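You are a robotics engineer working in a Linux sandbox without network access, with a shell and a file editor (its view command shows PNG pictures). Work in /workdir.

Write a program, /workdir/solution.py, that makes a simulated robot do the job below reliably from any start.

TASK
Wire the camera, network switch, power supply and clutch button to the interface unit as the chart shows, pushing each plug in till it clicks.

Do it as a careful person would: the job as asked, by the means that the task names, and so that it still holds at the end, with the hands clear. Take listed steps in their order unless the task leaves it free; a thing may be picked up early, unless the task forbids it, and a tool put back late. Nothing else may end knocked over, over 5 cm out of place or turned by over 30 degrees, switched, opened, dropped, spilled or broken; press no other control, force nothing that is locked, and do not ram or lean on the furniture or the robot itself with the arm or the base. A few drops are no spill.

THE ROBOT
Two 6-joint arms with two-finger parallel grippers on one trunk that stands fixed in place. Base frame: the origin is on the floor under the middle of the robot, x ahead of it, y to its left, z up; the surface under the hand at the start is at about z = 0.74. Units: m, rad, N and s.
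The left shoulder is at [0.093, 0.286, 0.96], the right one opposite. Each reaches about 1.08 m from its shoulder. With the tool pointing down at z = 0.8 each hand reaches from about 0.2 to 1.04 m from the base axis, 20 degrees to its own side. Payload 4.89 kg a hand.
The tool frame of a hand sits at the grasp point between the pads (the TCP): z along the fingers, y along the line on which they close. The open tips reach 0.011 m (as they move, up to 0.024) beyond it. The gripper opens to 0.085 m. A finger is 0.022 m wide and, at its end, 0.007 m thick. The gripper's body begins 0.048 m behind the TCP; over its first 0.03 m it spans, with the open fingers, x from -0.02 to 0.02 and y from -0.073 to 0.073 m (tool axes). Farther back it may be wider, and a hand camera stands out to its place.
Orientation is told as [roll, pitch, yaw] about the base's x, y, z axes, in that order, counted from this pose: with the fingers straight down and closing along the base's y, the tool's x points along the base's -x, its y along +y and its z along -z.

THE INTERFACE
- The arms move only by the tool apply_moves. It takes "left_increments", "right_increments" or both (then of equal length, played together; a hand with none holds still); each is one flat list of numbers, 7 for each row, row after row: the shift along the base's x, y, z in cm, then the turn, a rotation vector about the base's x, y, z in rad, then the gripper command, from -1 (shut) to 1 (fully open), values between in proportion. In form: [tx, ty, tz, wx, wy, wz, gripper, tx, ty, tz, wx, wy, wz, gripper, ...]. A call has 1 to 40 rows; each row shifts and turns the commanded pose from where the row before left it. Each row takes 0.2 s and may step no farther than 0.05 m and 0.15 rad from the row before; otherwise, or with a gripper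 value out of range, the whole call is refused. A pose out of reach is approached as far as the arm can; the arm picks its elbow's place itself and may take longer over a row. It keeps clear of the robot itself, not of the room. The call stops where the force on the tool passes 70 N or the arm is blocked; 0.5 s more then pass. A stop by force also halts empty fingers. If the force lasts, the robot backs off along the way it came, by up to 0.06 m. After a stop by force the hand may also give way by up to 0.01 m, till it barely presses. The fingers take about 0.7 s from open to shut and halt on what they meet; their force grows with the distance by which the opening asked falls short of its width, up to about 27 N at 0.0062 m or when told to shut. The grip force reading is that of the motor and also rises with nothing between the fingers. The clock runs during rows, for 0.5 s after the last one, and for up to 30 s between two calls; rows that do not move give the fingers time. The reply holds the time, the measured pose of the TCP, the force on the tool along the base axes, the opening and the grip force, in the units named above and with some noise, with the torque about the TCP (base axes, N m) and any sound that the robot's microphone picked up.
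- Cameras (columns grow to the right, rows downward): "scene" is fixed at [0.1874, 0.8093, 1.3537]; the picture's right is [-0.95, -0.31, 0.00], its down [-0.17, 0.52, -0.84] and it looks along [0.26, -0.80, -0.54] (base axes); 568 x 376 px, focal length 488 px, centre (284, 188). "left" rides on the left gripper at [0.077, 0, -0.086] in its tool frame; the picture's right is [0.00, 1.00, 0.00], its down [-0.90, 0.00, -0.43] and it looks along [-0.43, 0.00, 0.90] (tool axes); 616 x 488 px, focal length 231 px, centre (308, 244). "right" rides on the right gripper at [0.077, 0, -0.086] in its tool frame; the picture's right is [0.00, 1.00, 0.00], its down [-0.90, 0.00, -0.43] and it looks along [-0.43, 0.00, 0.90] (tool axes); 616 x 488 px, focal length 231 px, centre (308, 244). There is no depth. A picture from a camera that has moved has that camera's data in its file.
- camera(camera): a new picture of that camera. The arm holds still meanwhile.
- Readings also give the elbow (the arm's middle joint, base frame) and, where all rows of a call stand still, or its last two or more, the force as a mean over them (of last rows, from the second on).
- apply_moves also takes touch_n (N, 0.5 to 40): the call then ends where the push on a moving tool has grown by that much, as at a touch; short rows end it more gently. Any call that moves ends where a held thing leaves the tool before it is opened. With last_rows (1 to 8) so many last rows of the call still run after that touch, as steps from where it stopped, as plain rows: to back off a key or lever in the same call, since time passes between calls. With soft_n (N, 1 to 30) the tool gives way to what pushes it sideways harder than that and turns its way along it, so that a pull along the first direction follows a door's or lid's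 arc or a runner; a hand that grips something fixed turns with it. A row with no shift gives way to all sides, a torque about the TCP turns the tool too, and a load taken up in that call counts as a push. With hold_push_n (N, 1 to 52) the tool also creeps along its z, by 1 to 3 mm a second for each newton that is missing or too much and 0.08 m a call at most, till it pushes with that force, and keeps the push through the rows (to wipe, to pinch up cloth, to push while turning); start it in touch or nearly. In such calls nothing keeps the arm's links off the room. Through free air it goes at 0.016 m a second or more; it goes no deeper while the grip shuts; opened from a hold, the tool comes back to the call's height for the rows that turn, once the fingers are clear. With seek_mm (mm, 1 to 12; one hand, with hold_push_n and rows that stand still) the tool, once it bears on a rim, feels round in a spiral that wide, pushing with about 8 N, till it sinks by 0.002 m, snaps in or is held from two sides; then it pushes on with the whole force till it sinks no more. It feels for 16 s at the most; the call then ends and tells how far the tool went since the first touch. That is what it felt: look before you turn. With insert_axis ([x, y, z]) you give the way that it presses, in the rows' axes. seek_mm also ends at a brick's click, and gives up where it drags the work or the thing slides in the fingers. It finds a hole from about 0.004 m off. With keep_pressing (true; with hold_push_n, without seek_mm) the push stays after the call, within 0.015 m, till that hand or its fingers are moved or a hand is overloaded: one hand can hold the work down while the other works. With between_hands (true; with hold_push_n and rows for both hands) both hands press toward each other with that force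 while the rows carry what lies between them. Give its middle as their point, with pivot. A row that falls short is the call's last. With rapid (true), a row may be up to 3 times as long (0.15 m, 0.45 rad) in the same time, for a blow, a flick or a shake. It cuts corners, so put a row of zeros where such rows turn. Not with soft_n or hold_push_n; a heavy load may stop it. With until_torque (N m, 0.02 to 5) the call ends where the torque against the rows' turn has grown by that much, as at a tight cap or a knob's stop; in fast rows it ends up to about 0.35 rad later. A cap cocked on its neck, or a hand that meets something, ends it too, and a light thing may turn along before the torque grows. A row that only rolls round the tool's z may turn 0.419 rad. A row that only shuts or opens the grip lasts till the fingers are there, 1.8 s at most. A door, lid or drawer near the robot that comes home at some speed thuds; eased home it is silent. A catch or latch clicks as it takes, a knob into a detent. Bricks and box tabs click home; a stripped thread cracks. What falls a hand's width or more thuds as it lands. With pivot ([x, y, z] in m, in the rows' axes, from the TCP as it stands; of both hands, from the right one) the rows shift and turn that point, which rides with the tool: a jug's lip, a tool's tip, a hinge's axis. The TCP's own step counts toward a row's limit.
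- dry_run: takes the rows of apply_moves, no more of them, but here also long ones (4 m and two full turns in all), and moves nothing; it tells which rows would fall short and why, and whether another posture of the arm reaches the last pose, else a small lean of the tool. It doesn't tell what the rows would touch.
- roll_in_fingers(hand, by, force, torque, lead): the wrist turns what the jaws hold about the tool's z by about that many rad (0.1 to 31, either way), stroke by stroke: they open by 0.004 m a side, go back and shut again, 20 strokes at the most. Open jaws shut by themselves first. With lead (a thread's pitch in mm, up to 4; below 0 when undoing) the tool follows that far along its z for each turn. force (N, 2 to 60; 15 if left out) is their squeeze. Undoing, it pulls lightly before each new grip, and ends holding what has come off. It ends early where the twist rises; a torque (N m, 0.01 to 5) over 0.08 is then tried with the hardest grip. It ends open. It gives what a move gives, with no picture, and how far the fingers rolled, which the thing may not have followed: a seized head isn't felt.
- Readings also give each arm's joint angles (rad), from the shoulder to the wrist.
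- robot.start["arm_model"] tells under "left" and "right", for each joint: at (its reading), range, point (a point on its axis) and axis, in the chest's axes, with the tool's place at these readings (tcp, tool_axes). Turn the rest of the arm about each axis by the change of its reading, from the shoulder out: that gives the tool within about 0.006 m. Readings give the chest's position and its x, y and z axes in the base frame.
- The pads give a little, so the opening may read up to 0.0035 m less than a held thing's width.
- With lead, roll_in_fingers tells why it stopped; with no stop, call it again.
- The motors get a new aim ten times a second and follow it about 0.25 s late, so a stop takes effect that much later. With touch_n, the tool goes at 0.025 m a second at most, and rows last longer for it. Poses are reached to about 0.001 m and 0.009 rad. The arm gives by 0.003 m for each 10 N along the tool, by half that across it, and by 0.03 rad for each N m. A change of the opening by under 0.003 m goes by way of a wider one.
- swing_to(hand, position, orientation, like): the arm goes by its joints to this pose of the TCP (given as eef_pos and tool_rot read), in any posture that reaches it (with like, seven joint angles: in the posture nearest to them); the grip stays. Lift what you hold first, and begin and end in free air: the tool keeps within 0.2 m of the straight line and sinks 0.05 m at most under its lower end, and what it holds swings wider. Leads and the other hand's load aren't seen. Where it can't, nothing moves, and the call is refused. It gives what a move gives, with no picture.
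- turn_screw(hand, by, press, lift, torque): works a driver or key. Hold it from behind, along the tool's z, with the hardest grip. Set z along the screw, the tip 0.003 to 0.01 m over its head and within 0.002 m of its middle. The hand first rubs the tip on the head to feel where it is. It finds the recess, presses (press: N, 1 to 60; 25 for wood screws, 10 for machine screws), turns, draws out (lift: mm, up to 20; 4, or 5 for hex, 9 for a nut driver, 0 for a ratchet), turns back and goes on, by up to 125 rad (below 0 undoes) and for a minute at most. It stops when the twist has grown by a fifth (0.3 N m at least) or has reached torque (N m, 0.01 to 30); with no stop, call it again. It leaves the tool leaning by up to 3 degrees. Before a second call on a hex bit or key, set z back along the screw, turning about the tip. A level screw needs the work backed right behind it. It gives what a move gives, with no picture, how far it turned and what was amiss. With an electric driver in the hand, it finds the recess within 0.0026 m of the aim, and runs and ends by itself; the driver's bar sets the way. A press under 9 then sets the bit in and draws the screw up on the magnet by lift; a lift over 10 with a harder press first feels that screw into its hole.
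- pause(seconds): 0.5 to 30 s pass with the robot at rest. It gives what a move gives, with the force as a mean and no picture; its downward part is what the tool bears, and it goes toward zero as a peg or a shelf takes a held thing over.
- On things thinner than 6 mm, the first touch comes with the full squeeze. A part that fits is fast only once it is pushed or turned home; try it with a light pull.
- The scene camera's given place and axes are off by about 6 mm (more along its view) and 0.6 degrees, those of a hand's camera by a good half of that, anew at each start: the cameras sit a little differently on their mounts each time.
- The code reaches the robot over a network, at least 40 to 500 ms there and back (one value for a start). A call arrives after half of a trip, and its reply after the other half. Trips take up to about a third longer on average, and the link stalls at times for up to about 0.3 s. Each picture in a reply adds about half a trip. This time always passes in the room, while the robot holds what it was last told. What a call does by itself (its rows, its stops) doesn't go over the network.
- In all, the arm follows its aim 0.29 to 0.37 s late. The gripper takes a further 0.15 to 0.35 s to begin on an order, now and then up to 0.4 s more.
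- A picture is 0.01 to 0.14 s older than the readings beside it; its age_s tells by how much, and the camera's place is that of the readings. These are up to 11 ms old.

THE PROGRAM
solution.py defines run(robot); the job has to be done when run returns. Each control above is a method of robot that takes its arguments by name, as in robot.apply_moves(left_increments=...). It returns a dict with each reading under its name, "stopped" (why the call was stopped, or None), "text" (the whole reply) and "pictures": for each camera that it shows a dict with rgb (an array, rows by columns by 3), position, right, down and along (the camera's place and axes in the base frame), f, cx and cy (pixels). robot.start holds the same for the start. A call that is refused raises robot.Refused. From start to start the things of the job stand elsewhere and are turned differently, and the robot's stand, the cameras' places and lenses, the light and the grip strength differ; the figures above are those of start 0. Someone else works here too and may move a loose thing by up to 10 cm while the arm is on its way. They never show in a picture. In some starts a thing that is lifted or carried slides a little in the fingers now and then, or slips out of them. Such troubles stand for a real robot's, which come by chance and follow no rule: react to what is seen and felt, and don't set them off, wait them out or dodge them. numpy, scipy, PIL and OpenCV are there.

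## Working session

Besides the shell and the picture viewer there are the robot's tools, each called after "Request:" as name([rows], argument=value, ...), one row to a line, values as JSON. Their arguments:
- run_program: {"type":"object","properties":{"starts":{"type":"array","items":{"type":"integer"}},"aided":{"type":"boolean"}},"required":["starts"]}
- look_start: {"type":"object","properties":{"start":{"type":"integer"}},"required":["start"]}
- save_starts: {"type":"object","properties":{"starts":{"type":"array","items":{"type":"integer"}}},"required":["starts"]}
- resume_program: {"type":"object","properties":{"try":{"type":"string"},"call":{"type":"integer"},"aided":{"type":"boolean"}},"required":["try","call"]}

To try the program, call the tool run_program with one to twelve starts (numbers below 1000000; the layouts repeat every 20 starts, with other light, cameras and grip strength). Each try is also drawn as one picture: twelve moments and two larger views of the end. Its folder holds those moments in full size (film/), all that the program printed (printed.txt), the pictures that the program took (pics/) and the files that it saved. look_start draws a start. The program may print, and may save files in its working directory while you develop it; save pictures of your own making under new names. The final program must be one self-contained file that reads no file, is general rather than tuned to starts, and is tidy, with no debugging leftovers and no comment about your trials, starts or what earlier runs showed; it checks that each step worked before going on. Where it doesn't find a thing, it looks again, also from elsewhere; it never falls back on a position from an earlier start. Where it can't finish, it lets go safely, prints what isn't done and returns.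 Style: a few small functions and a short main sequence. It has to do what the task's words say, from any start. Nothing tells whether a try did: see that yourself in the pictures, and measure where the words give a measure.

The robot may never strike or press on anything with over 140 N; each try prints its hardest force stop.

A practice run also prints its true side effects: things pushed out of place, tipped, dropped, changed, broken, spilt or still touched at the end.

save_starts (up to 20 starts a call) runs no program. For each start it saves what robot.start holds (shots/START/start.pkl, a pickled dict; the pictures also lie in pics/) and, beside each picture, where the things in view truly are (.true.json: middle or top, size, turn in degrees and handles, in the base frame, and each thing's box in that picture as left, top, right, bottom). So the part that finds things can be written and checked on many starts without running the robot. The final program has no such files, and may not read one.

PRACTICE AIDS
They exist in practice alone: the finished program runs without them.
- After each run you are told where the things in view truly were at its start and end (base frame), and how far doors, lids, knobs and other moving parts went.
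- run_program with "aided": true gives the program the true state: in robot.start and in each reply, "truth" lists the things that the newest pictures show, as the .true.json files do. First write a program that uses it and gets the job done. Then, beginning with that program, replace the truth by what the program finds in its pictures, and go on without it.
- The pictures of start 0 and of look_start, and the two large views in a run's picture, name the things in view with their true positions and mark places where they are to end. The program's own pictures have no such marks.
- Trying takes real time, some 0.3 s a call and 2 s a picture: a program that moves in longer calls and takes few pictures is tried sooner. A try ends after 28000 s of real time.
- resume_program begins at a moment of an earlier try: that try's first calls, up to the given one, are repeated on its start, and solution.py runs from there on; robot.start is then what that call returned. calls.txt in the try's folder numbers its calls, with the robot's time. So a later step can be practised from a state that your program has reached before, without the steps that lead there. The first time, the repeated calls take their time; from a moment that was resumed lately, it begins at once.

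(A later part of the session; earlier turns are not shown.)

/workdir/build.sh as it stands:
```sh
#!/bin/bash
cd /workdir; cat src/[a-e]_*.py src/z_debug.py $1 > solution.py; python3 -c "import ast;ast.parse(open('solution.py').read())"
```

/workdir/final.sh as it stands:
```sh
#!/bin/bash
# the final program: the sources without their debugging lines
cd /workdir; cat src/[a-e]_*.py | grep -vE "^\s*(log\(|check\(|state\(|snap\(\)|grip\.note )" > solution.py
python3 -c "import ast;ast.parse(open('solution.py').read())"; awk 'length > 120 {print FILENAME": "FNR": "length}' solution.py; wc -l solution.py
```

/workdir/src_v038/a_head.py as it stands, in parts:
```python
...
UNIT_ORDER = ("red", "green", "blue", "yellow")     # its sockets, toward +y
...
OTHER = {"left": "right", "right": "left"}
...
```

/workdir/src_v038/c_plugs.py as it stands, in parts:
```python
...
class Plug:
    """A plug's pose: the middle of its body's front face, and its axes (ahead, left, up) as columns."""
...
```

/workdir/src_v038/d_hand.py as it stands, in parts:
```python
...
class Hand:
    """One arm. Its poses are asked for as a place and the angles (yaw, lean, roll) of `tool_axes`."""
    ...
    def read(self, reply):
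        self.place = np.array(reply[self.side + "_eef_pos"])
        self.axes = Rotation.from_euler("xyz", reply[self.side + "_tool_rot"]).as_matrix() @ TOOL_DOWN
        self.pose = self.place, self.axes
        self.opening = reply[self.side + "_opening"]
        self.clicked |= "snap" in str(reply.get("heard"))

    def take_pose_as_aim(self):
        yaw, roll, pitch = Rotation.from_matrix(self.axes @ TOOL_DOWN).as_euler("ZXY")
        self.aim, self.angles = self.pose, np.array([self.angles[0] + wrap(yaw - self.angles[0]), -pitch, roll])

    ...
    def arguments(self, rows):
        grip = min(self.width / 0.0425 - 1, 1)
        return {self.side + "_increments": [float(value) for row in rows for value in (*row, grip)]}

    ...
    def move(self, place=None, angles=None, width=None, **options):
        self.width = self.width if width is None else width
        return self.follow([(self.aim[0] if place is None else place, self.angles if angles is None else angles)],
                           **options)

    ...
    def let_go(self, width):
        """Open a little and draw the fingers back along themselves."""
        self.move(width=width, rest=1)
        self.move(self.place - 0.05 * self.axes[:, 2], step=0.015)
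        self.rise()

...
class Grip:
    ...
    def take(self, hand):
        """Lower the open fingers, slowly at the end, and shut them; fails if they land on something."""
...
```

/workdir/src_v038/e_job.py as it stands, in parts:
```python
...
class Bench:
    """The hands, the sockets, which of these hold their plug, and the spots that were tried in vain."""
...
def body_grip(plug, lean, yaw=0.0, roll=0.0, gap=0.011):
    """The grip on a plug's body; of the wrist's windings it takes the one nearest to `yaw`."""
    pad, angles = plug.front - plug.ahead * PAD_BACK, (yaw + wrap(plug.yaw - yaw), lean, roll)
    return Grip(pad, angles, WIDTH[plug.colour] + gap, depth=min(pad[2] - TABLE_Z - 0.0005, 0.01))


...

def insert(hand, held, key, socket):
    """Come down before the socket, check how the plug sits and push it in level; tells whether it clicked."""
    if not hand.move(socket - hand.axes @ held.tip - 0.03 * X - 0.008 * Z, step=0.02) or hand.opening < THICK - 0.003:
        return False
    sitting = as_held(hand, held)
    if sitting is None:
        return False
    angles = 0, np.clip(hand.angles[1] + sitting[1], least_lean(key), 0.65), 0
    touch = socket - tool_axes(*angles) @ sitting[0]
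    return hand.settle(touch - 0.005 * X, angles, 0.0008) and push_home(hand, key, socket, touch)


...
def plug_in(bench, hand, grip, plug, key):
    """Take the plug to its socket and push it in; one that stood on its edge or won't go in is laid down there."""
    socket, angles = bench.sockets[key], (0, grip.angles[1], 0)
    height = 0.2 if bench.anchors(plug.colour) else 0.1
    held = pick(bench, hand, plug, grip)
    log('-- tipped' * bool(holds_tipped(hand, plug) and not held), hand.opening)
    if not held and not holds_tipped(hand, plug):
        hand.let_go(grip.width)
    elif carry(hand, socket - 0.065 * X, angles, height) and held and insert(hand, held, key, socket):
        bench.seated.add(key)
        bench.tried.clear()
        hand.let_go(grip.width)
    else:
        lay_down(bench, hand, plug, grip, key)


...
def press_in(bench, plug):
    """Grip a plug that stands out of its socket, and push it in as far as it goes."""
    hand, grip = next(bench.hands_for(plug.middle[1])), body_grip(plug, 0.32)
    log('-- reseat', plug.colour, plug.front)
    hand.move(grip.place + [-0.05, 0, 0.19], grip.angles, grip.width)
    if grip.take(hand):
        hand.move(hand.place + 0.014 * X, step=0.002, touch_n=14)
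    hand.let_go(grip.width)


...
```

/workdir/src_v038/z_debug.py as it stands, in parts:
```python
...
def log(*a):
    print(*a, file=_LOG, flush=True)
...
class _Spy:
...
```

Request:
resume_program(try="039_start311", call=350, aided=true)

```text
start 311: the program ran to its end; ended at 698 s after 103 calls; force stops 0; side effects: none; picture: runs/040_start311/film.png
truly, at the start (base frame, m): blue lead middle [0.527, -0.259, 0.744]; blue plug middle [0.482, -0.101, 0.747], turned 17.0 degrees; blue plug middle [0.44, -0.123, 0.747], turned 26.0 degrees; yellow lead middle [0.544, -0.219, 0.743]; yellow plug middle [0.611, -0.104, 0.747], turned -13.0 degrees; yellow plug middle [0.565, -0.083, 0.747], turned -19.0 degrees; red lead middle [0.424, 0.147, 0.743]; red plug middle [0.483, 0.027, 0.747], turned -165.0 degrees; red plug middle [0.435, 0.014, 0.747], turned -165.0 degrees; green lead middle [0.563, 0.166, 0.743]; green plug middle [0.609, 0.007, 0.747], turned -173.0 degrees; green plug middle [0.559, 0.001, 0.747], turned -173.0 degrees
truly, at the end (base frame, m): blue lead middle [0.508, 0.174, 0.755]; blue plug middle [0.649, 0.027, 0.78], turned -91.0 degrees; yellow lead middle [0.524, 0.13, 0.756]; yellow plug middle [0.651, 0.078, 0.78], turned -90.0 degrees; red lead middle [0.523, -0.133, 0.757]; red plug middle [0.65, -0.078, 0.78], turned -90.0 degrees; red plug middle [0.65, -0.2, 0.78], turned -90.0 degrees; green lead middle [0.507, 0.058, 0.754]; green plug middle [0.652, -0.026, 0.78], turned -90.0 degrees; green plug middle [0.49, -0.112, 0.747], turned 178.0 degrees; new pinion middle [0.5, -0.65, 0.751], turned -90.0 degrees; wiring chart middle [0.961, -0.133, 0.873], turned -90.0 degrees; toothed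 slide middle [0.475, -0.751, 0.76], turned -90.0 degrees; thumb nut middle [0.63, -0.58, 0.747], turned -90.0 degrees; thumb nut middle [0.63, -0.64, 0.747], turned -90.0 degrees; toothed slide middle [0.485, -0.869, 0.76], turned 90.0 degrees
0.49 , -0.112,  0.747])]
push 15 left [ 0.6328 -0.0259  0.7941] 0.0141 [array([ 0.641, -0.026,  0.78 ]), array([ 0.49 , -0.112,  0.747])]
push 14 left [ 0.6333 -0.0257  0.7944] 0.0141 [array([ 0.641, -0.026,  0.781]), array([ 0.49 , -0.112,  0.747])]
push 13 left [ 0.6333 -0.0257  0.7944] 0.0141 [array([ 0.641, -0.026,  0.781]), array([ 0.49 , -0.112,  0.747])]
push 12 left [ 0.6337 -0.0257  0.7943] 0.0141 [array([ 0.642, -0.026,  0.78 ]), array([ 0.49 , -0.112,  0.747])]
push 11 left [ 0.6346 -0.026   0.7943] 0.0141 [array([ 0.643, -0.026,  0.78 ]), array([ 0.49 , -0.112,  0.747])]
push 10 left [ 0.6361 -0.0259  0.7945] 0.0141 [array([ 0.644, -0.026,  0.781]), array([ 0.49 , -0.112,  0.747])]
push 9 left [ 0.6361 -0.0259  0.7945] 0.0141 [array([ 0.644, -0.026,  0.781]), array([ 0.49 , -0.112,  0.747])]
push 8 left [ 0.6371 -0.0258  0.7943] 0.0141 [array([ 0.645, -0.026,  0.781]), array([ 0.49 , -0.112,  0.747])]
push 7 left [ 0.6371 -0.0258  0.7943] 0.0141 [array([ 0.645, -0.026,  0.781]), array([ 0.49 , -0.112,  0.747])]
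push 6 left [ 0.6379 -0.0257  0.7944] 0.0141 [array([ 0.646, -0.026,  0.781]), array([ 0.49 , -0.112,  0.747])]
push 5 left [ 0.6382 -0.0258  0.7944] 0.0141 [array([ 0.646, -0.026,  0.781]), array([ 0.49 , -0.112,  0.747])]
push 4 left [ 0.6389 -0.0259  0.7941] 0.0141 [array([ 0.647, -0.026,  0.781]), array([ 0.49 , -0.112,  0.747])]
push 3 left [ 0.6393 -0.0259  0.7942] 0.0141 [array([ 0.647, -0.026,  0.781]), array([ 0.49 , -0.112,  0.747])]
push 2 left [ 0.6396 -0.0259  0.7945] 0.0141 [array([ 0.648, -0.026,  0.781]), array([ 0.49 , -0.112,  0.747])]
push 1 left [ 0.6415 -0.026   0.7942] 0.0141 [array([ 0.65 , -0.026,  0.78 ]), array([ 0.49 , -0.112,  0.747])]
push 0 left [ 0.6415 -0.026   0.7942] 0.0141 [array([ 0.65 , -0.026,  0.78 ]), array([ 0.49 , -0.112,  0.747])]
push -1 left [ 0.6419 -0.026   0.7943] 0.0141 [array([ 0.65 , -0.026,  0.781]), array([ 0.49 , -0.112,  0.747])]
push -2 left [ 0.6426 -0.0258  0.7943] 0.0141 [array([ 0.651, -0.026,  0.781]), array([ 0.49 , -0.112,  0.747])]
push -3 left [ 0.644  -0.0261  0.7944] 0.0141 [array([ 0.652, -0.026,  0.78 ]), array([ 0.49 , -0.112,  0.747])]
push -4 left [ 0.6441 -0.0261  0.7945] 0.0141 [array([ 0.652, -0.026,  0.781]), array([ 0.49 , -0.112,  0.747])]
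push -5 left [ 0.6441 -0.0261  0.7945] 0.0141 [array([ 0.652, -0.026,  0.781]), array([ 0.49 , -0.112,  0.747])]
opened left [ 0.644  -0.026   0.7945] 0.0252 [array([ 0.652, -0.026,  0.78 ]), array([ 0.49 , -0.112,  0.747])]
```

```bash
cd /workdir && cp solution_v039.py solution.py; cut -c1-200 runs/040_start311/printed.txt | head -60; grep -v PIC runs/040_start311/log.txt | cut -c1-190
```

```text
time_s: 619.6
left_eef_pos: [0.6424, -0.0259, 0.7941]
left_tool_rot: [-0.003, -0.358, -0.005]
left_contact_force: [4.8, -0.9, -2.3]
left_torque: [0.01, -0.03, -0.08]
left_opening: 0.0141
left_grasp_force: 33.0
left_joint angles: [0.527, 0.742, 0.0, 1.635, 2.695, 1.744, 0.494]
left_elbow: [0.304, 0.27, 1.2719]
right_eef_pos: [0.4208, -0.5994, 1.0495]
right_tool_rot: [0.0, -0.002, 0.0]
right_contact_force: [-0.2, -0.1, -0.8]
right_torque: [-0.03, 0.0, -0.01]
right_opening: 0.0853
right_grasp_force: 0.1
right_joint angles: [-0.801, -0.248, 0.0, 2.026, 1.78, 1.569, -0.803]
right_elbow: [-0.0077, -0.3376, 1.3711]
left joints allow a turn about the tool's z of: [3.491, -2.443]
chest position: [0.0003, 0.0001, 0.96]
chest axes: [[1.0, 0.0, -0.0002], [0.0, 1.0, 0.0001], [0.0002, -0.0001, 1.0]]
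heard: snap
stopped in row 9 (left hand): the force on the tool changed by as much as was asked; the co
after click left [ 0.6424 -0.0259  0.7941] 0.0141 [array([ 0.651, -0.026,  0.781]), array([ 0.49 , -0.112,  0.747])]
opened left [ 0.6424 -0.0259  0.794 ] 0.0251 [array([ 0.65 , -0.026,  0.78 ]), array([ 0.49 , -0.112,  0.747])]
shut again left [ 0.6424 -0.0259  0.794 ] 0.0141 [array([ 0.65 , -0.026,  0.78 ]), array([ 0.49 , -0.112,  0.747])]
pushed left [ 0.6439 -0.0257  0.7941] 0.0141 [array([ 0.652, -0.026,  0.78 ]), array([ 0.49 , -0.112,  0.747])]
pull 1 left [ 0.6439 -0.0257  0.7941] 0.0141 [array([ 0.652, -0.026,  0.78 ]), array([ 0.49 , -0.112,  0.747])]
pull 2 left [ 0.6439 -0.0257  0.794 ] 0.0141 [array([ 0.652, -0.026,  0.78 ]), array([ 0.49 , -0.112,  0.747])]
pull 3 left [ 0.6439 -0.0257  0.794 ] 0.0141 [array([ 0.652, -0.026,  0.78 ]), array([ 0.49 , -0.112,  0.747])]
pull 4 left [ 0.6437 -0.0256  0.7941] 0.0141 [array([ 0.652, -0.026,  0.78 ]), array([ 0.49 , -0.112,  0.747])]
pull 5 left [ 0.6424 -0.0258  0.794 ] 0.0141 [array([ 0.65 , -0.026,  0.78 ]), array([ 0.49 , -0.112,  0.747])]
pull 6 left [ 0.6423 -0.0257  0.7939] 0.0141 [array([ 0.65 , -0.026,  0.78 ]), array([ 0.49 , -0.112,  0.747])]
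pull 7 left [ 0.642  -0.0258  0.794 ] 0.0141 [array([ 0.65 , -0.026,  0.78 ]), array([ 0.49 , -0.112,  0.747])]
pull 8 left [ 0.6405 -0.0258  0.7942] 0.0141 [array([ 0.649, -0.026,  0.78 ]), array([ 0.49 , -0.112,  0.747])]
pull 9 left [ 0.6405 -0.0258  0.7942] 0.0141 [array([ 0.649, -0.026,  0.78 ]), array([ 0.49 , -0.112,  0.747])]
pull 10 left [ 0.6371 -0.0259  0.794 ] 0.0141 [array([ 0.645, -0.026,  0.78 ]), array([ 0.49 , -0.112,  0.747])]
pull 11 left [ 0.6361 -0.0257  0.7943] 0.0141 [array([ 0.644, -0.026,  0.78 ]), array([ 0.49 , -0.112,  0.747])]
pull 12 left [ 0.635  -0.0257  0.7942] 0.0141 [array([ 0.643, -0.026,  0.78 ]), array([ 0.49 , -0.112,  0.747])]
pull 13 left [ 0.635  -0.0257  0.7942] 0.0141 [array([ 0.643, -0.026,  0.78 ]), array([ 0.49 , -0.112,  0.747])]
pull 14 left [ 0.6332 -0.0257  0.7942] 0.0141 [array([ 0.641, -0.026,  0.78 ]), array([ 0.49 , -0.112,  0.747])]
pull 15 left [ 0.6321 -0.0259  0.7942] 0.0141 [array([ 0.64 , -0.026,  0.781]), array([ 0.49 , -0.112,  0.747])]
pull 16 left [ 0.6321 -0.0259  0.7942] 0.0141 [array([ 0.64 , -0.026,  0.781]), array([ 0.49 , -0.112,  0.747])]
pull 17 left [ 0.6314 -0.0253  0.7943] 0.0141 [array([ 0.639, -0.025,  0.781]), array([ 0.49 , -0.112,  0.747])]
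pull 18 left [ 0.6303 -0.0248  0.7943] 0.0141 [array([ 0.638, -0.025,  0.781]), array([ 0.49 , -0.112,  0.747])]
pull 19 left [ 0.6302 -0.0258  0.7945] 0.0141 [array([ 0.638, -0.026,  0.78 ]), array([ 0.49 , -0.112,  0.747])]
pull 20 left [ 0.6291 -0.0253  0.7945] 0.0141 [array([ 0.637, -0.025,  0.78 ]), array([ 0.49 , -0.112,  0.747])]
pull 21 left [ 0.6278 -0.026   0.7952] 0.0141 [array([ 0.636, -0.026,  0.781]), array([ 0.49 , -0.112,  0.747])]
push 20 left [ 0.6278 -0.026   0.7952] 0.0141 [array([ 0.636, -0.026,  0.781]), array([ 0.49 , -0.112,  0.747])]
push 19 left [ 0.629  -0.0252  0.7953] 0.0141 [array([ 0.637, -0.026,  0.781]), array([ 0.49 , -0.112,  0.747])]
push 18 left [ 0.63   -0.0259  0.7952] 0.0141 [array([ 0.638, -0.026,  0.781]), array([ 0.49 , -0.112,  0.747])]
push 17 left [ 0.6314 -0.0253  0.7949] 0.0141 [array([ 0.639, -0.026,  0.781]), array([ 0.49 , -0.112,  0.747])]
push 16 left [ 0.6318 -0.0256  0.7943] 0.0141 [array([ 0.64 , -0.026,  0.781]), array([ 0.49 , -0.112,  0.747])]
push 15 left [ 0.6328 -0.0259  0.7941] 0.0141 [array([ 0.641, -0.026,  0.78 ]), array([ 0.49 , -0.112,  0.747])]
push 14 left [ 0.6333 -0.0257  0.7944] 0.0141 [array([ 0.641, -0.026,  0.781]), array([ 0.49 , -0.112,  0.747])]
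push 13 left [ 0.6333 -0.0257  0.7944] 0.0141 [array([ 0.641, -0.026,  0.781]), array([ 0.49 , -0.112,  0.747])]
push 12 left [ 0.6337 -0.0257  0.7943] 0.0141 [array([ 0.642, -0.026,  0.78 ]), array([ 0.49 , -0.112,  0.747])]
push 11 left [ 0.6346 -0.026   0.7943] 0.0141 [array([ 0.643, -0.026,  0.78 ]), array([ 0.49 , -0.112,  0.747])]
push 10 left [ 0.6361 -0.0259  0.7945] 0.0141 [array([ 0.644, -0.026,  0.781]), array([ 0.49 , -0.112,  0.747])]
push 9 left [ 0.6361 -0.0259  0.7945] 0.0141 [array([ 0.644, -0.026,  0.781]), array([ 0.49 , -0.112,  0.747])]
push 8 left [ 0.6371 -0.0258  0.7943] 0.0141 [array([ 0.645, -0.026,  0.781]), array([ 0.49 , -0.112,  0.747])]
#2 t622/1205 l n2 [0.6424, -0.0259, 0.794] [-0.005, -0.363, -0.005] F [-0.27, -0.09, -0.41] op 0.0251 
#4 t624/1209 l n2 [0.6424, -0.0259, 0.794] [-0.005, -0.363, -0.005] F [-0.09, -0.05, 0.18] op 0.0141 
#6 t626/1216 l n7 [0.6439, -0.0257, 0.7941] [-0.005, -0.361, -0.005] F [-1.1, -0.2, -0.3] op 0.0141 {'touch_n': 14} stopped in row 7 (left hand): the force on the tool changed by as much as 
#8 t627/1219 l n3 [0.6439, -0.0257, 0.7941] [-0.007, -0.362, -0.005] F [1.81, -1.76, 0.21] op 0.0141 
#10 t629/1223 l n3 [0.6439, -0.0257, 0.794] [-0.007, -0.367, -0.005] F [5.66, -0.94, 0.02] op 0.0141 
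#12 t630/1225 l n3 [0.6439, -0.0257, 0.794] [-0.007, -0.367, -0.005] F [5.73, -0.94, -0.35] op 0.0141 
#14 t632/1228 l n3 [0.6437, -0.0256, 0.7941] [-0.007, -0.365, -0.005] F [8.99, -2.85, -0.13] op 0.0141 
#16 t633/1231 l n3 [0.6424, -0.0258, 0.794] [-0.007, -0.365, -0.005] F [8.9, -1.88, 0.01] op 0.0141 
#18 t635/1234 l n3 [0.6423, -0.0257, 0.7939] [-0.007, -0.367, -0.005] F [8.44, -2.19, 0.03] op 0.0141 
#20 t636/1238 l n3 [0.642, -0.0258, 0.794] [-0.005, -0.365, -0.003] F [9.29, -0.84, 0.15] op 0.0141 
#22 t638/1242 l n3 [0.6405, -0.0258, 0.7942] [-0.007, -0.364, -0.006] F [8.93, -1.01, 0.08] op 0.0141 
#24 t639/1245 l n3 [0.6405, -0.0258, 0.7942] [-0.007, -0.364, -0.006] F [8.9, -1.18, 0.23] op 0.0141 
#26 t640/1250 l n3 [0.6371, -0.0259, 0.794] [-0.005, -0.361, -0.005] F [3.18, -0.82, 0.17] op 0.0141 
#28 t642/1254 l n3 [0.6361, -0.0257, 0.7943] [-0.009, -0.365, 0.0] F [2.51, -2.09, -0.33] op 0.0141 
#30 t643/1258 l n3 [0.635, -0.0257, 0.7942] [-0.009, -0.363, -0.002] F [2.86, -2.47, -0.3] op 0.0141 
#32 t645/1261 l n3 [0.635, -0.0257, 0.7942] [-0.009, -0.363, -0.002] F [2.98, -3.05, -0.06] op 0.0141 
#34 t646/1264 l n3 [0.6332, -0.0257, 0.7942] [-0.008, -0.361, -0.001] F [0.16, -2.63, 0.19] op 0.0141  heard: pop
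#36 t648/1268 l n3 [0.6321, -0.0259, 0.7942] [-0.007, -0.361, 0.0] F [0.2, -2.21, 0.15] op 0.0141 
#38 t649/1271 l n3 [0.6321, -0.0259, 0.7942] [-0.007, -0.359, 0.0] F [-0.18, -2.32, -0.14] op 0.0141 
#40 t651/1274 l n3 [0.6314, -0.0253, 0.7943] [-0.007, -0.365, 0.002] F [0.04, -0.5, -0.06] op 0.0141 
#42 t652/1278 l n3 [0.6303, -0.0248, 0.7943] [-0.007, -0.363, 0.002] F [0.16, -0.39, 0.23] op 0.0141 
#44 t654/1283 l n3 [0.6302, -0.0258, 0.7945] [-0.007, -0.363, 0.002] F [0.11, -0.2, -0.32] op 0.0141 
#46 t655/1286 l n3 [0.6291, -0.0253, 0.7945] [-0.007, -0.363, 0.002] F [-0.03, 0.02, -0.27] op 0.0141 
#48 t657/1290 l n3 [0.6278, -0.026, 0.7952] [-0.007, -0.363, 0.002] F [-0.39, 0.33, 0.15] op 0.0141 
#50 t658/1293 l n3 [0.6278, -0.026, 0.7952] [-0.007, -0.363, 0.002] F [0.1, 0.11, -0.03] op 0.0141 
#52 t660/1297 l n3 [0.629, -0.0252, 0.7953] [-0.007, -0.363, 0.002] F [-0.24, -0.28, 0.12] op 0.0141 
#54 t661/1300 l n3 [0.63, -0.0259, 0.7952] [-0.007, -0.363, 0.002] F [-0.17, 0.17, 0.08] op 0.0141 
#56 t662/1304 l n3 [0.6314, -0.0253, 0.7949] [-0.007, -0.363, 0.002] F [-0.68, -0.88, 0.16] op 0.0141 
#58 t664/1308 l n3 [0.6318, -0.0256, 0.7943] [-0.009, -0.362, -0.001] F [-2.13, -2.01, -0.15] op 0.0141 
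#60 t665/1312 l n3 [0.6328, -0.0259, 0.7941] [-0.009, -0.363, 0.0] F [-1.73, -1.86, -0.18] op 0.0141 
#62 t667/1316 l n3 [0.6333, -0.0257, 0.7944] [-0.007, -0.36, -0.002] F [-2.12, -1.73, 0.08] op 0.0141 
#64 t668/1320 l n3 [0.6333, -0.0257, 0.7944] [-0.007, -0.36, -0.002] F [-2.41, -2.07, 0.11] op 0.0141 
#66 t670/1324 l n3 [0.6337, -0.0257, 0.7943] [-0.007, -0.361, 0.0] F [-2.85, -2.13, -0.2] op 0.0141 
#68 t671/1328 l n3 [0.6346, -0.026, 0.7943] [-0.007, -0.361, 0.0] F [-4.2, -0.44, -0.02] op 0.0141 
#70 t673/1331 l n3 [0.6361, -0.0259, 0.7945] [-0.007, -0.36, 0.0] F [-3.15, -1.0, -0.13] op 0.0141 
#72 t674/1334 l n3 [0.6361, -0.0259, 0.7945] [-0.007, -0.36, 0.0] F [-3.2, -1.29, -0.21] op 0.0141 
#74 t676/1337 l n3 [0.6371, -0.0258, 0.7943] [-0.007, -0.358, 0.0] F [-3.13, -0.82, 0.1] op 0.0141 
#76 t677/1340 l n3 [0.6371, -0.0258, 0.7943] [-0.007, -0.358, 0.0] F [-3.24, -0.84, 0.34] op 0.0141 
#78 t679/1343 l n3 [0.6379, -0.0257, 0.7944] [-0.007, -0.358, 0.0] F [-5.38, -0.54, 0.02] op 0.0141 
#80 t680/1347 l n3 [0.6382, -0.0258, 0.7944] [-0.005, -0.356, 0.0] F [-6.48, -0.2, 0.0] op 0.0141 
#82 t682/1350 l n3 [0.6389, -0.0259, 0.7941] [-0.006, -0.358, 0.002] F [-8.72, 1.13, 0.01] op 0.0141 
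#84 t683/1354 l n3 [0.6393, -0.0259, 0.7942] [-0.006, -0.358, 0.002] F [-9.74, 1.45, 0.28] op 0.0141 
#86 t684/1358 l n3 [0.6396, -0.0259, 0.7945] [-0.007, -0.356, 0.0] F [-11.06, -0.03, -0.07] op 0.0141 
#88 t686/1363 l n3 [0.6415, -0.026, 0.7942] [-0.005, -0.357, 0.0] F [-8.99, 0.12, -0.01] op 0.0141 
#90 t687/1366 l n3 [0.6415, -0.026, 0.7942] [-0.005, -0.357, 0.0] F [-9.07, -0.32, -0.1] op 0.0141 
#92 t689/1369 l n3 [0.6419, -0.026, 0.7943] [-0.005, -0.356, 0.002] F [-9.01, 0.9, -0.16] op 0.0141 
#94 t690/1372 l n3 [0.6426, -0.0258, 0.7943] [-0.007, -0.356, -0.002] F [-8.99, -0.97, 0.15] op 0.0141  heard: snap
#96 t692/1376 l n3 [0.644, -0.0261, 0.7944] [-0.005, -0.356, 0.0] F [-10.01, -0.2, 0.16] op 0.0141 
#98 t693/1380 l n3 [0.6441, -0.0261, 0.7945] [-0.005, -0.354, 0.0] F [-13.51, 0.03, -0.09] op 0.0141 
#100 t695/1383 l n3 [0.6441, -0.0261, 0.7945] [-0.005, -0.354, 0.0] F [-13.63, 0.14, 0.27] op 0.0141 
#102 t698/1387 l n2 [0.644, -0.026, 0.7945] [-0.005, -0.354, 0.0] F [-0.17, -0.13, -0.19] op 0.0252 
```

```bash
cd /workdir && cat > exp/probe_firm.py <<'E'
def run(robot):
    spy = _T['robot'] = _Spy(robot)
    hands = {s: Hand(spy, s) for s in OTHER}
    hand = min(hands.values(), key=lambda h: h.opening)
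    hand.width = 0
    def truth(tag):
        r = spy.camera(camera=hand.side)
        t = r['truth']; t = t['things'] if isinstance(t, dict) else t
        log(tag, hand.side, hand.place, hand.opening, [np.array(x['centre']) for x in t if x['name'] == 'green plug'][0])
    def firm(rows=5):
        r = spy.apply_moves(**hand.arguments([[0] * 6] * rows), hold_push_n=14, insert_axis=[1, 0, 0])
        hand.read(r); hand.take_pose_as_aim()
        log('   ', [l for l in r['text'].split('\n')[20:]])
    truth('after click')
    firm(); truth('firm')
    hand.move(width=0.025, rest=1); truth('opened')
    hand.move(width=0, rest=1); truth('shut again')
    firm(); truth('firm when flush')
    for back in (0.006, 0.008):
        hand.move(hand.place - back * X, step=0.002, rest=2); truth('pulled')
        hand.move(width=0.025, rest=1); hand.move(width=0, rest=1); truth('regripped')
        firm(); truth('firm')
    hand.let_go(0.025); truth('let go')
E
./build.sh exp/probe_firm.py
```

```text
(no output)
```

Request:
resume_program(try="039_start311", call=350, aided=true)

```text
start 311: the program ran to its end; ended at 648 s after 27 calls; force stops 0; side effects: none; picture: runs/041_start311/film.png
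truly, at the start (base frame, m): blue lead middle [0.527, -0.259, 0.744]; blue plug middle [0.482, -0.101, 0.747], turned 17.0 degrees; blue plug middle [0.44, -0.123, 0.747], turned 26.0 degrees; yellow lead middle [0.544, -0.219, 0.743]; yellow plug middle [0.611, -0.104, 0.747], turned -13.0 degrees; yellow plug middle [0.565, -0.083, 0.747], turned -19.0 degrees; red lead middle [0.424, 0.147, 0.743]; red plug middle [0.483, 0.027, 0.747], turned -165.0 degrees; red plug middle [0.435, 0.014, 0.747], turned -165.0 degrees; green lead middle [0.563, 0.166, 0.743]; green plug middle [0.609, 0.007, 0.747], turned -173.0 degrees; green plug middle [0.559, 0.001, 0.747], turned -173.0 degrees
truly, at the end (base frame, m): blue lead middle [0.508, 0.174, 0.755]; blue plug middle [0.649, 0.027, 0.78], turned -91.0 degrees; blue plug middle [0.65, 0.325, 0.78], turned -90.0 degrees; yellow lead middle [0.524, 0.13, 0.756]; yellow plug middle [0.651, 0.078, 0.78], turned -90.0 degrees; yellow plug middle [0.651, 0.2, 0.78], turned -89.0 degrees; red lead middle [0.523, -0.133, 0.757]; red plug middle [0.65, -0.078, 0.78], turned -90.0 degrees; red plug middle [0.65, -0.2, 0.78], turned -90.0 degrees; green lead middle [0.507, 0.058, 0.754]; green plug middle [0.652, -0.026, 0.78], turned -90.0 degrees; green plug middle [0.49, -0.112, 0.747], turned 177.0 degrees; new pinion middle [0.5, -0.65, 0.751], turned -90.0 degrees; toothed slide middle [0.475, -0.751, 0.76], turned -90.0 degrees; wiring chart middle [0.961, -0.133, 0.873], turned -90.0 degrees; thumb nut middle [0.63, -0.58, 0.747], turned -90.0 degrees
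```

```bash
cd /workdir && cp solution_v039.py solution.py; grep -v PIC runs/041_start311/log.txt | cut -c1-420
```

```text
after click left [ 0.6424 -0.0259  0.7941] 0.0141 [ 0.651 -0.026  0.781]
#2 t622/14 l n5 [0.6437, -0.0256, 0.7942] [-0.003, -0.356, -0.007] F [-12.7, 0.33, 0.17] op 0.0141 {'hold_push_n': 14, 'insert_axis': [1, 0, 0]}
    ['chest position: [-0.0002, 0.0001, 0.96]', 'chest axes: [[1.0, 0.0, 0.0004], [0.0, 1.0, 0.0], [-0.0004, 0.0, 1.0]]']
firm left [ 0.6437 -0.0256  0.7942] 0.0141 [ 0.652 -0.026  0.781]
#4 t624/19 l n2 [0.6437, -0.0256, 0.7942] [-0.004, -0.358, -0.005] F [-0.09, 0.14, -0.16] op 0.0255 
opened left [ 0.6437 -0.0256  0.7942] 0.0255 [ 0.652 -0.026  0.78 ]
#6 t626/23 l n2 [0.6437, -0.0256, 0.7941] [-0.004, -0.358, -0.005] F [0.06, 0.14, 0.06] op 0.0141 
shut again left [ 0.6437 -0.0256  0.7941] 0.0141 [ 0.652 -0.026  0.78 ]
#8 t628/28 l n5 [0.644, -0.0259, 0.7941] [-0.007, -0.359, 0.003] F [-12.14, 1.56, 1.92] op 0.0141 {'hold_push_n': 14, 'insert_axis': [1, 0, 0]}
    ['chest position: [-0.0002, 0.0001, 0.96]', 'chest axes: [[1.0, 0.0, 0.0003], [0.0, 1.0, 0.0], [-0.0003, 0.0, 1.0]]']
firm when flush left [ 0.644  -0.0259  0.7941] 0.0141 [ 0.652 -0.026  0.78 ]
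#10 t630/32 l n6 [0.644, -0.0258, 0.7941] [-0.007, -0.359, 0.001] F [2.16, -1.86, -0.12] op 0.0141 
pulled left [ 0.644  -0.0258  0.7941] 0.0141 [ 0.652 -0.026  0.78 ]
#12 t632/35 l n2 [0.6434, -0.0253, 0.7946] [-0.007, -0.359, 0.001] F [0.52, -0.46, -0.53] op 0.025 
#13 t634/38 l n2 [0.6433, -0.0256, 0.7946] [-0.007, -0.359, 0.0] F [-0.06, -0.55, -0.14] op 0.0142 
regripped left [ 0.6433 -0.0256  0.7946] 0.0142 [ 0.652 -0.026  0.78 ]
#15 t636/42 l n5 [0.6433, -0.026, 0.7948] [-0.004, -0.351, 0.002] F [-13.09, 1.41, 2.26] op 0.0142 {'hold_push_n': 14, 'insert_axis': [1, 0, 0]}
    ['chest position: [-0.0003, 0.0002, 0.96]', 'chest axes: [[1.0, 0.0, 0.0004], [0.0, 1.0, -0.0001], [-0.0004, 0.0001, 1.0]]']
firm left [ 0.6433 -0.026   0.7948] 0.0142 [ 0.652 -0.026  0.78 ]
#17 t638/48 l n7 [0.6431, -0.026, 0.7945] [-0.009, -0.363, 0.004] F [6.06, -0.71, 0.36] op 0.0142 
pulled left [ 0.6431 -0.026   0.7945] 0.0142 [ 0.652 -0.026  0.78 ]
#19 t640/51 l n2 [0.6431, -0.0259, 0.7945] [-0.009, -0.363, 0.004] F [-0.16, -0.12, 0.09] op 0.0254 
#20 t642/53 l n2 [0.6431, -0.026, 0.7945] [-0.009, -0.363, 0.002] F [0.19, 0.04, -0.16] op 0.0141 
regripped left [ 0.6431 -0.026   0.7945] 0.0141 [ 0.652 -0.026  0.78 ]
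#22 t643/59 l n5 [0.6432, -0.026, 0.7947] [-0.007, -0.356, 0.002] F [-12.39, 1.72, 1.95] op 0.0141 {'hold_push_n': 14, 'insert_axis': [1, 0, 0]}
    ['chest position: [-0.0002, 0.0001, 0.96]', 'chest axes: [[1.0, 0.0, 0.0003], [0.0, 1.0, 0.0], [-0.0003, 0.0, 1.0]]']
firm left [ 0.6432 -0.026   0.7947] 0.0141 [ 0.652 -0.026  0.78 ]
#24 t646/63 l n2 [0.6432, -0.026, 0.7948] [-0.007, -0.356, 0.002] F [-0.43, -0.04, -0.12] op 0.0255 
#25 t647/65 l n4 [0.6303, -0.0262, 0.8416] [-0.002, -0.363, 0.0] F [-0.4, 0.3, 0.1] op 0.0255 
#26 t648/66 l n2 [0.6235, -0.0262, 0.9] [-0.002, -0.363, 0.0] F [-0.2, 0.4, -0.6] op 0.0255 
let go left [ 0.6235 -0.0262  0.9   ] 0.0255 [ 0.652 -0.026  0.78 ]
```

```bash
cd /workdir && PYTHONPATH=. python3 - <<'E'
from tools.ed import *
sub(J,'''def insert(hand, held, key, socket):''','''def press_flush(hand):
    """Push the gripped plug steadily against its stop, which lies a little beyond the click."""
    hand.move(rest=5, hold_push_n=14, insert_axis=[1, 0, 0])


def insert(hand, held, key, socket):''')
sub(J,'''        bench.seated.add(key)
''','''        press_flush(hand)
        bench.seated.add(key)
''')
sub(J,'''        hand.move(hand.place + 0.014 * X, step=0.002, touch_n=14)
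''','''        press_flush(hand)
''')
E
cat > exp/probe_press.py <<'E'
def run(robot):
    spy = _T['robot'] = _Spy(robot)
    hands = {s: Hand(spy, s) for s in OTHER}
    hand = hands['left']; hand.width = 0; hands['right'].parked = True
    f = 0.665
    sockets = {(c, 'unit'): np.array([f, -0.078 + 0.052 * k, 0.78]) for k, c in enumerate(UNIT_ORDER)}
    sockets.update({(c, 'device'): np.array([f, y, 0.78]) for c, y in (('blue', .325), ('yellow', .2), ('red', -.2), ('green', -.325))})
    bench = Bench(hands, sockets)
    def truth(tag):
        r = spy.camera(camera=hand.side)
        t = r['truth']; t = t['things'] if isinstance(t, dict) else t
        c = max((np.array(x['centre']) for x in t if x['name'] == 'green plug'), key=lambda c: c[2])
        log('>>', tag, hand.place, hand.opening, c); return c
    for back in (0.007, 0.0085):
        if hand.width:
            body_grip(Plug('green', sockets['green', 'unit']), 0.32).take(hand)
        hand.move(hand.place - back * X, step=0.002, rest=2)
        hand.let_go(0.025); c = truth('drawn out')
        press_in(bench, Plug('green', c + 0.013 * X)); truth('pressed')
E
./build.sh exp/probe_press.py
```

```text
(no output)
```

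Request:
resume_program(try="039_start311", call=350, aided=true)

```text
start 311: the program ran to its end; ended at 676 s after 37 calls; force stops 0; side effects: none; picture: runs/042_start311/film.png
truly, at the start (base frame, m): blue lead middle [0.527, -0.259, 0.744]; blue plug middle [0.482, -0.101, 0.747], turned 17.0 degrees; blue plug middle [0.44, -0.123, 0.747], turned 26.0 degrees; yellow lead middle [0.544, -0.219, 0.743]; yellow plug middle [0.611, -0.104, 0.747], turned -13.0 degrees; yellow plug middle [0.565, -0.083, 0.747], turned -19.0 degrees; red lead middle [0.424, 0.147, 0.743]; red plug middle [0.483, 0.027, 0.747], turned -165.0 degrees; red plug middle [0.435, 0.014, 0.747], turned -165.0 degrees; green lead middle [0.563, 0.166, 0.743]; green plug middle [0.609, 0.007, 0.747], turned -173.0 degrees; green plug middle [0.559, 0.001, 0.747], turned -173.0 degrees
truly, at the end (base frame, m): blue lead middle [0.508, 0.174, 0.755]; blue plug middle [0.649, 0.027, 0.78], turned -91.0 degrees; yellow lead middle [0.524, 0.13, 0.757]; yellow plug middle [0.651, 0.078, 0.78], turned -90.0 degrees; yellow plug middle [0.651, 0.2, 0.78], turned -89.0 degrees; red lead middle [0.523, -0.133, 0.757]; red plug middle [0.65, -0.078, 0.78], turned -90.0 degrees; red plug middle [0.65, -0.2, 0.78], turned -90.0 degrees; green lead middle [0.501, 0.065, 0.749]; green plug middle [0.638, -0.029, 0.747], turned -113.0 degrees; green plug middle [0.49, -0.112, 0.747], turned 178.0 degrees; new pinion middle [0.5, -0.65, 0.751], turned -90.0 degrees; toothed slide middle [0.475, -0.751, 0.76], turned -90.0 degrees; thumb nut middle [0.63, -0.58, 0.747], turned -90.0 degrees; thumb nut middle [0.63, -0.64, 0.747], turned -90.0 degrees; wiring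 chart middle [0.961, -0.133, 0.873], turned -90.0 degrees
```

```bash
cd /workdir && ./final.sh; grep -E ">>|hold_push|heard" runs/042_start311/log.txt | cut -c1-220; diff solution_v039.py solution.py
```

```text
1097 solution.py
#1 t622/12 l n6 [0.6332, -0.0259, 0.7942] [-0.005, -0.361, -0.005] F [2.81, -0.4, -0.46] op 0.0141  heard: pop
>> drawn out [ 0.5998 -0.0266  0.8991] 0.0254 [ 0.641 -0.024  0.776]
#12 t638/37 l n6 [0.6357, -0.0256, 0.7927] [-0.002, -0.304, -0.002] F [-8.25, -1.84, 0.96] op 0.0141 {'hold_push_n': 14, 'insert_axis': [1, 0, 0]}
>> pressed [ 0.6186 -0.0236  0.8992] 0.0255 [ 0.645 -0.025  0.779]
>> drawn out [ 0.6043 -0.0267  0.9   ] 0.0255 [ 0.633 -0.028  0.747]
#33 t670/85 l n6 [0.6261, -0.0281, 0.7664] [0.002, -0.311, -0.005] F [-12.47, 1.71, 2.99] op 0.014 {'hold_push_n': 14, 'insert_axis': [1, 0, 0]}
>> pressed [ 0.6073 -0.0277  0.8996] 0.0246 [ 0.638 -0.029  0.747]
957a958,962
> def press_flush(hand):
>     """Push the gripped plug steadily against its stop, which lies a little beyond the click."""
>     hand.move(rest=5, hold_push_n=14, insert_axis=[1, 0, 0])
> 
> 
993a999
>         press_flush(hand)
1044c1050
<         hand.move(hand.place + 0.014 * X, step=0.002, touch_n=14)
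---
>         press_flush(hand)
```

```bash
cd /workdir && PYTHONPATH=. python3 - <<'E'
from tools.ed import *
sub(J,'''    if grip.take(hand):
        press_flush(hand)
''','''    if grip.take(hand):
        hand.move(hand.place + 0.018 * X, step=0.002, touch_n=14)
        press_flush(hand)
''')
E
sed -i 's/for back in (0.007, 0.0085)/for back in (0.007, 0.007, 0.0085)/' exp/probe_press.py; ./build.sh exp/probe_press.py
```

```text
(no output)
```

Request:
resume_program(try="039_start311", call=350, aided=true)

```text
start 311: the program ran to its end; ended at 710 s after 59 calls; force stops 0; side effects: none; picture: runs/043_start311/film.png
truly, at the start (base frame, m): blue lead middle [0.527, -0.259, 0.744]; blue plug middle [0.482, -0.101, 0.747], turned 17.0 degrees; blue plug middle [0.44, -0.123, 0.747], turned 26.0 degrees; yellow lead middle [0.544, -0.219, 0.743]; yellow plug middle [0.611, -0.104, 0.747], turned -13.0 degrees; yellow plug middle [0.565, -0.083, 0.747], turned -19.0 degrees; red lead middle [0.424, 0.147, 0.743]; red plug middle [0.483, 0.027, 0.747], turned -165.0 degrees; red plug middle [0.435, 0.014, 0.747], turned -165.0 degrees; green lead middle [0.563, 0.166, 0.743]; green plug middle [0.609, 0.007, 0.747], turned -173.0 degrees; green plug middle [0.559, 0.001, 0.747], turned -173.0 degrees
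truly, at the end (base frame, m): blue lead middle [0.508, 0.174, 0.755]; blue plug middle [0.649, 0.027, 0.78], turned -91.0 degrees; blue plug middle [0.65, 0.325, 0.78], turned -90.0 degrees; yellow lead middle [0.524, 0.13, 0.757]; yellow plug middle [0.651, 0.078, 0.78], turned -90.0 degrees; yellow plug middle [0.651, 0.2, 0.78], turned -90.0 degrees; red lead middle [0.523, -0.134, 0.757]; red plug middle [0.65, -0.078, 0.78], turned -90.0 degrees; red plug middle [0.65, -0.2, 0.78], turned -90.0 degrees; green lead middle [0.501, 0.061, 0.749]; green plug middle [0.638, -0.035, 0.747], turned -115.0 degrees; green plug middle [0.494, -0.116, 0.747], turned -176.0 degrees; new pinion middle [0.5, -0.65, 0.751], turned -90.0 degrees; toothed slide middle [0.475, -0.751, 0.76], turned -90.0 degrees; wiring chart middle [0.961, -0.133, 0.873], turned -90.0 degrees; thumb nut middle [0.63, -0.58, 0.747], turned -90.0 degrees
```

```bash
cd /workdir && ./final.sh; grep -E ">>|hold_push|heard|n': 14" runs/043_start311/log.txt | cut -c1-220
```

```text
1098 solution.py
#1 t622/11 l n6 [0.6332, -0.0259, 0.7942] [-0.005, -0.361, -0.005] F [2.7, -0.38, -0.43] op 0.0141  heard: pop
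>> drawn out [ 0.6002 -0.0269  0.8997] 0.0254 [ 0.641 -0.024  0.776]
#12 t638/33 l n9 [0.6353, -0.026, 0.7935] [0.003, -0.323, 0.002] F [0.4, -1.4, 2.6] op 0.0139 {'touch_n': 14} stopped in row 6 (left hand): the force on the tool changed by as much as was asked; the commanded pose now li
#13 t640/37 l n6 [0.6357, -0.026, 0.7935] [0.002, -0.321, 0.002] F [-12.57, 1.12, 4.8] op 0.0139 {'hold_push_n': 14, 'insert_axis': [1, 0, 0]}
>> pressed [ 0.6198 -0.0221  0.8978] 0.0257 [ 0.645 -0.026  0.779]
>> drawn out [ 0.6053 -0.0278  0.8999] 0.0255 [ 0.635 -0.031  0.747]
#33 t671/83 l n10 [0.6295, -0.0315, 0.7666] [0.0, -0.318, 0.002] F [-1.9, -0.7, 0.7] op 0.0142 {'touch_n': 14} stopped in row 7 (left hand): the force on the tool changed by as much as was asked; the commanded pose now l
#34 t673/85 l n6 [0.6298, -0.0315, 0.7666] [-0.004, -0.316, 0.002] F [-11.89, 1.85, 3.8] op 0.0142 {'hold_push_n': 14, 'insert_axis': [1, 0, 0]}
>> pressed [ 0.6128 -0.0304  0.8992] 0.0243 [ 0.638 -0.033  0.747]
>> drawn out [ 0.6077 -0.0255  0.898 ] 0.0247 [ 0.638 -0.033  0.747]
#54 t703/127 l n9 [0.6268, -0.0331, 0.7666] [0.002, -0.327, 0.0] F [-2.4, 0.0, 0.0] op 0.0136 {'touch_n': 14} stopped in row 5 (left hand): the force on the tool changed by as much as was asked; the commanded pose now li
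#55 t705/129 l n6 [0.6272, -0.0333, 0.7667] [0.004, -0.319, 0.0] F [-12.09, 2.04, 3.46] op 0.0136 {'hold_push_n': 14, 'insert_axis': [1, 0, 0]}
>> pressed [ 0.6129 -0.0322  0.8993] 0.0246 [ 0.638 -0.035  0.747]
```

```bash
cd /workdir && python3 - <<'E'
s=open('exp/probe_press.py').read()
s=s[:s.index('    for back in')]+'''    for back in (0.007, 0.009, 0.011):
        if hand.width:
            hand.move(np.array([0.6, -0.026, 0.9]), (0, 0.32, 0), 0.025)
            body_grip(Plug('green', sockets['green', 'unit']), 0.32).take(hand)
        hand.move(hand.place - back * X, step=0.002, rest=2)
        hand.let_go(0.025); c = truth('drawn out')
        for _ in range(3):
            press_in(bench, Plug('green', np.array([c[0] + 0.013, -0.026, 0.78]))); c = truth('pressed')
            if c[0] > 0.6505 or c[2] < 0.77:
                break
        if c[0] < 0.6505:
            return
'''
open('exp/probe_press.py','w').write(s)
E
./build.sh exp/probe_press.py
```

```text
(no output)
```

Request:
resume_program(try="039_start311", call=350, aided=true)

```text
start 311: the program ran to its end; ended at 749 s after 82 calls; force stops 0; side effects: none; picture: runs/044_start311/film.png
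truly, at the start (base frame, m): blue lead middle [0.527, -0.259, 0.744]; blue plug middle [0.482, -0.101, 0.747], turned 17.0 degrees; blue plug middle [0.44, -0.123, 0.747], turned 26.0 degrees; yellow lead middle [0.544, -0.219, 0.743]; yellow plug middle [0.611, -0.104, 0.747], turned -13.0 degrees; yellow plug middle [0.565, -0.083, 0.747], turned -19.0 degrees; red lead middle [0.424, 0.147, 0.743]; red plug middle [0.483, 0.027, 0.747], turned -165.0 degrees; red plug middle [0.435, 0.014, 0.747], turned -165.0 degrees; green lead middle [0.563, 0.166, 0.743]; green plug middle [0.609, 0.007, 0.747], turned -173.0 degrees; green plug middle [0.559, 0.001, 0.747], turned -173.0 degrees
truly, at the end (base frame, m): blue lead middle [0.508, 0.174, 0.755]; blue plug middle [0.649, 0.027, 0.78], turned -91.0 degrees; blue plug middle [0.65, 0.325, 0.78], turned -90.0 degrees; yellow lead middle [0.524, 0.13, 0.756]; yellow plug middle [0.651, 0.078, 0.78], turned -90.0 degrees; yellow plug middle [0.651, 0.2, 0.78], turned -90.0 degrees; red lead middle [0.523, -0.133, 0.757]; red plug middle [0.65, -0.078, 0.78], turned -90.0 degrees; red plug middle [0.65, -0.2, 0.78], turned -90.0 degrees; green lead middle [0.507, 0.058, 0.754]; green plug middle [0.652, -0.026, 0.78], turned -90.0 degrees; green plug middle [0.49, -0.112, 0.747], turned 177.0 degrees; new pinion middle [0.5, -0.65, 0.751], turned -90.0 degrees; toothed slide middle [0.475, -0.751, 0.76], turned -90.0 degrees; wiring chart middle [0.961, -0.133, 0.873], turned -90.0 degrees; thumb nut middle [0.63, -0.58, 0.747], turned -90.0 degrees
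```

```bash
cd /workdir && ./final.sh; grep -E ">>|hold_push|heard|n': 14" runs/044_start311/log.txt | cut -c1-200
```

```text
1098 solution.py
#1 t622/15 l n6 [0.6332, -0.0259, 0.7942] [-0.005, -0.361, -0.005] F [2.81, -0.4, -0.46] op 0.0141  heard: pop
>> drawn out [ 0.5998 -0.0266  0.8991] 0.0254 [ 0.641 -0.024  0.776]
#12 t638/37 l n10 [0.6357, -0.0269, 0.7968] [0.002, -0.32, 0.007] F [0.1, 1.7, 0.1] op 0.0139 {'touch_n': 14} stopped in row 7 (left hand): the force on the tool changed by as much as was asked; the c
#13 t640/41 l n6 [0.6359, -0.0269, 0.7968] [0.004, -0.313, 0.005] F [-13.26, 5.1, 2.31] op 0.0139 {'hold_push_n': 14, 'insert_axis': [1, 0, 0]}
>> pressed [ 0.6195 -0.0247  0.899 ] 0.025 [ 0.645 -0.025  0.779]
#23 t658/64 l n10 [0.642, -0.0261, 0.7971] [-0.002, -0.309, -0.004] F [-0.5, -0.8, -0.2] op 0.0141 {'touch_n': 14} heard: snap stopped in row 9 (left hand): the force on the tool changed by as much as
#24 t660/67 l n6 [0.642, -0.0262, 0.7971] [0.005, -0.311, -0.007] F [-12.63, 1.34, 3.41] op 0.0141 {'hold_push_n': 14, 'insert_axis': [1, 0, 0]}
>> pressed [ 0.6266 -0.0254  0.8995] 0.0243 [ 0.652 -0.026  0.779]
>> drawn out [ 0.6049 -0.0252  0.8976] 0.0244 [ 0.643 -0.026  0.779]
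#45 t691/107 l n10 [0.6393, -0.0262, 0.7959] [0.0, -0.314, 0.0] F [3.1, 0.9, -0.5] op 0.0142 {'touch_n': 14} stopped in row 7 (left hand): the force on the tool changed by as much as was asked; the co
#46 t693/110 l n6 [0.6415, -0.0264, 0.7959] [0.005, -0.305, 0.002] F [-11.32, 3.12, 1.89] op 0.0142 {'hold_push_n': 14, 'insert_axis': [1, 0, 0]}
>> pressed [ 0.6261 -0.0275  0.8987] 0.0242 [ 0.652 -0.026  0.779]
#57 t710/132 l n2 [0.6338, -0.027, 0.7958] [0.002, -0.319, -0.005] F [0.37, 0.18, 0.11] op 0.0248  heard: pop
>> drawn out [ 0.6117 -0.0279  0.8991] 0.0248 [ 0.642 -0.026  0.777]
#66 t724/148 l n10 [0.6372, -0.0262, 0.7973] [0.002, -0.309, -0.003] F [1.3, 0.5, 1.0] op 0.0138 {'touch_n': 14} stopped in row 7 (left hand): the force on the tool changed by as much as was asked; th
#67 t726/151 l n6 [0.6376, -0.0263, 0.7975] [0.002, -0.304, -0.002] F [-13.26, 3.25, 2.31] op 0.0138 {'hold_push_n': 14, 'insert_axis': [1, 0, 0]}
>> pressed [ 0.6218 -0.0271  0.8997] 0.0245 [ 0.647 -0.026  0.779]
#77 t742/171 l n10 [0.6431, -0.0263, 0.7955] [-0.003, -0.33, -0.001] F [-1.5, 1.0, 2.1] op 0.0138 {'touch_n': 14} heard: snap stopped in row 7 (left hand): the force on the tool changed by as much as 
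#78 t744/174 l n6 [0.6433, -0.0264, 0.7957] [0.0, -0.323, -0.002] F [-12.47, 2.65, 4.23] op 0.0138 {'hold_push_n': 14, 'insert_axis': [1, 0, 0]}
>> pressed [ 0.6274 -0.027   0.8987] 0.0257 [ 0.652 -0.026  0.78 ]
```

```bash
cd /workdir && ./final.sh && rm -rf src_v045 && cp -r src src_v045 && cp solution.py solution_v045.py && grep -cE "log\(|check\(|state\(|snap\(\)|\.note|open\(|pickle|truth|DEBUG" solution.py; diff solution_v039.py solution.py
```

```text
1098 solution.py
0
957a958,962
> def press_flush(hand):
>     """Push the gripped plug steadily against its stop, which lies a little beyond the click."""
>     hand.move(rest=5, hold_push_n=14, insert_axis=[1, 0, 0])
> 
> 
993a999
>         press_flush(hand)
1044c1050,1051
<         hand.move(hand.place + 0.014 * X, step=0.002, touch_n=14)
---
>         hand.move(hand.place + 0.018 * X, step=0.002, touch_n=14)
>         press_flush(hand)
```

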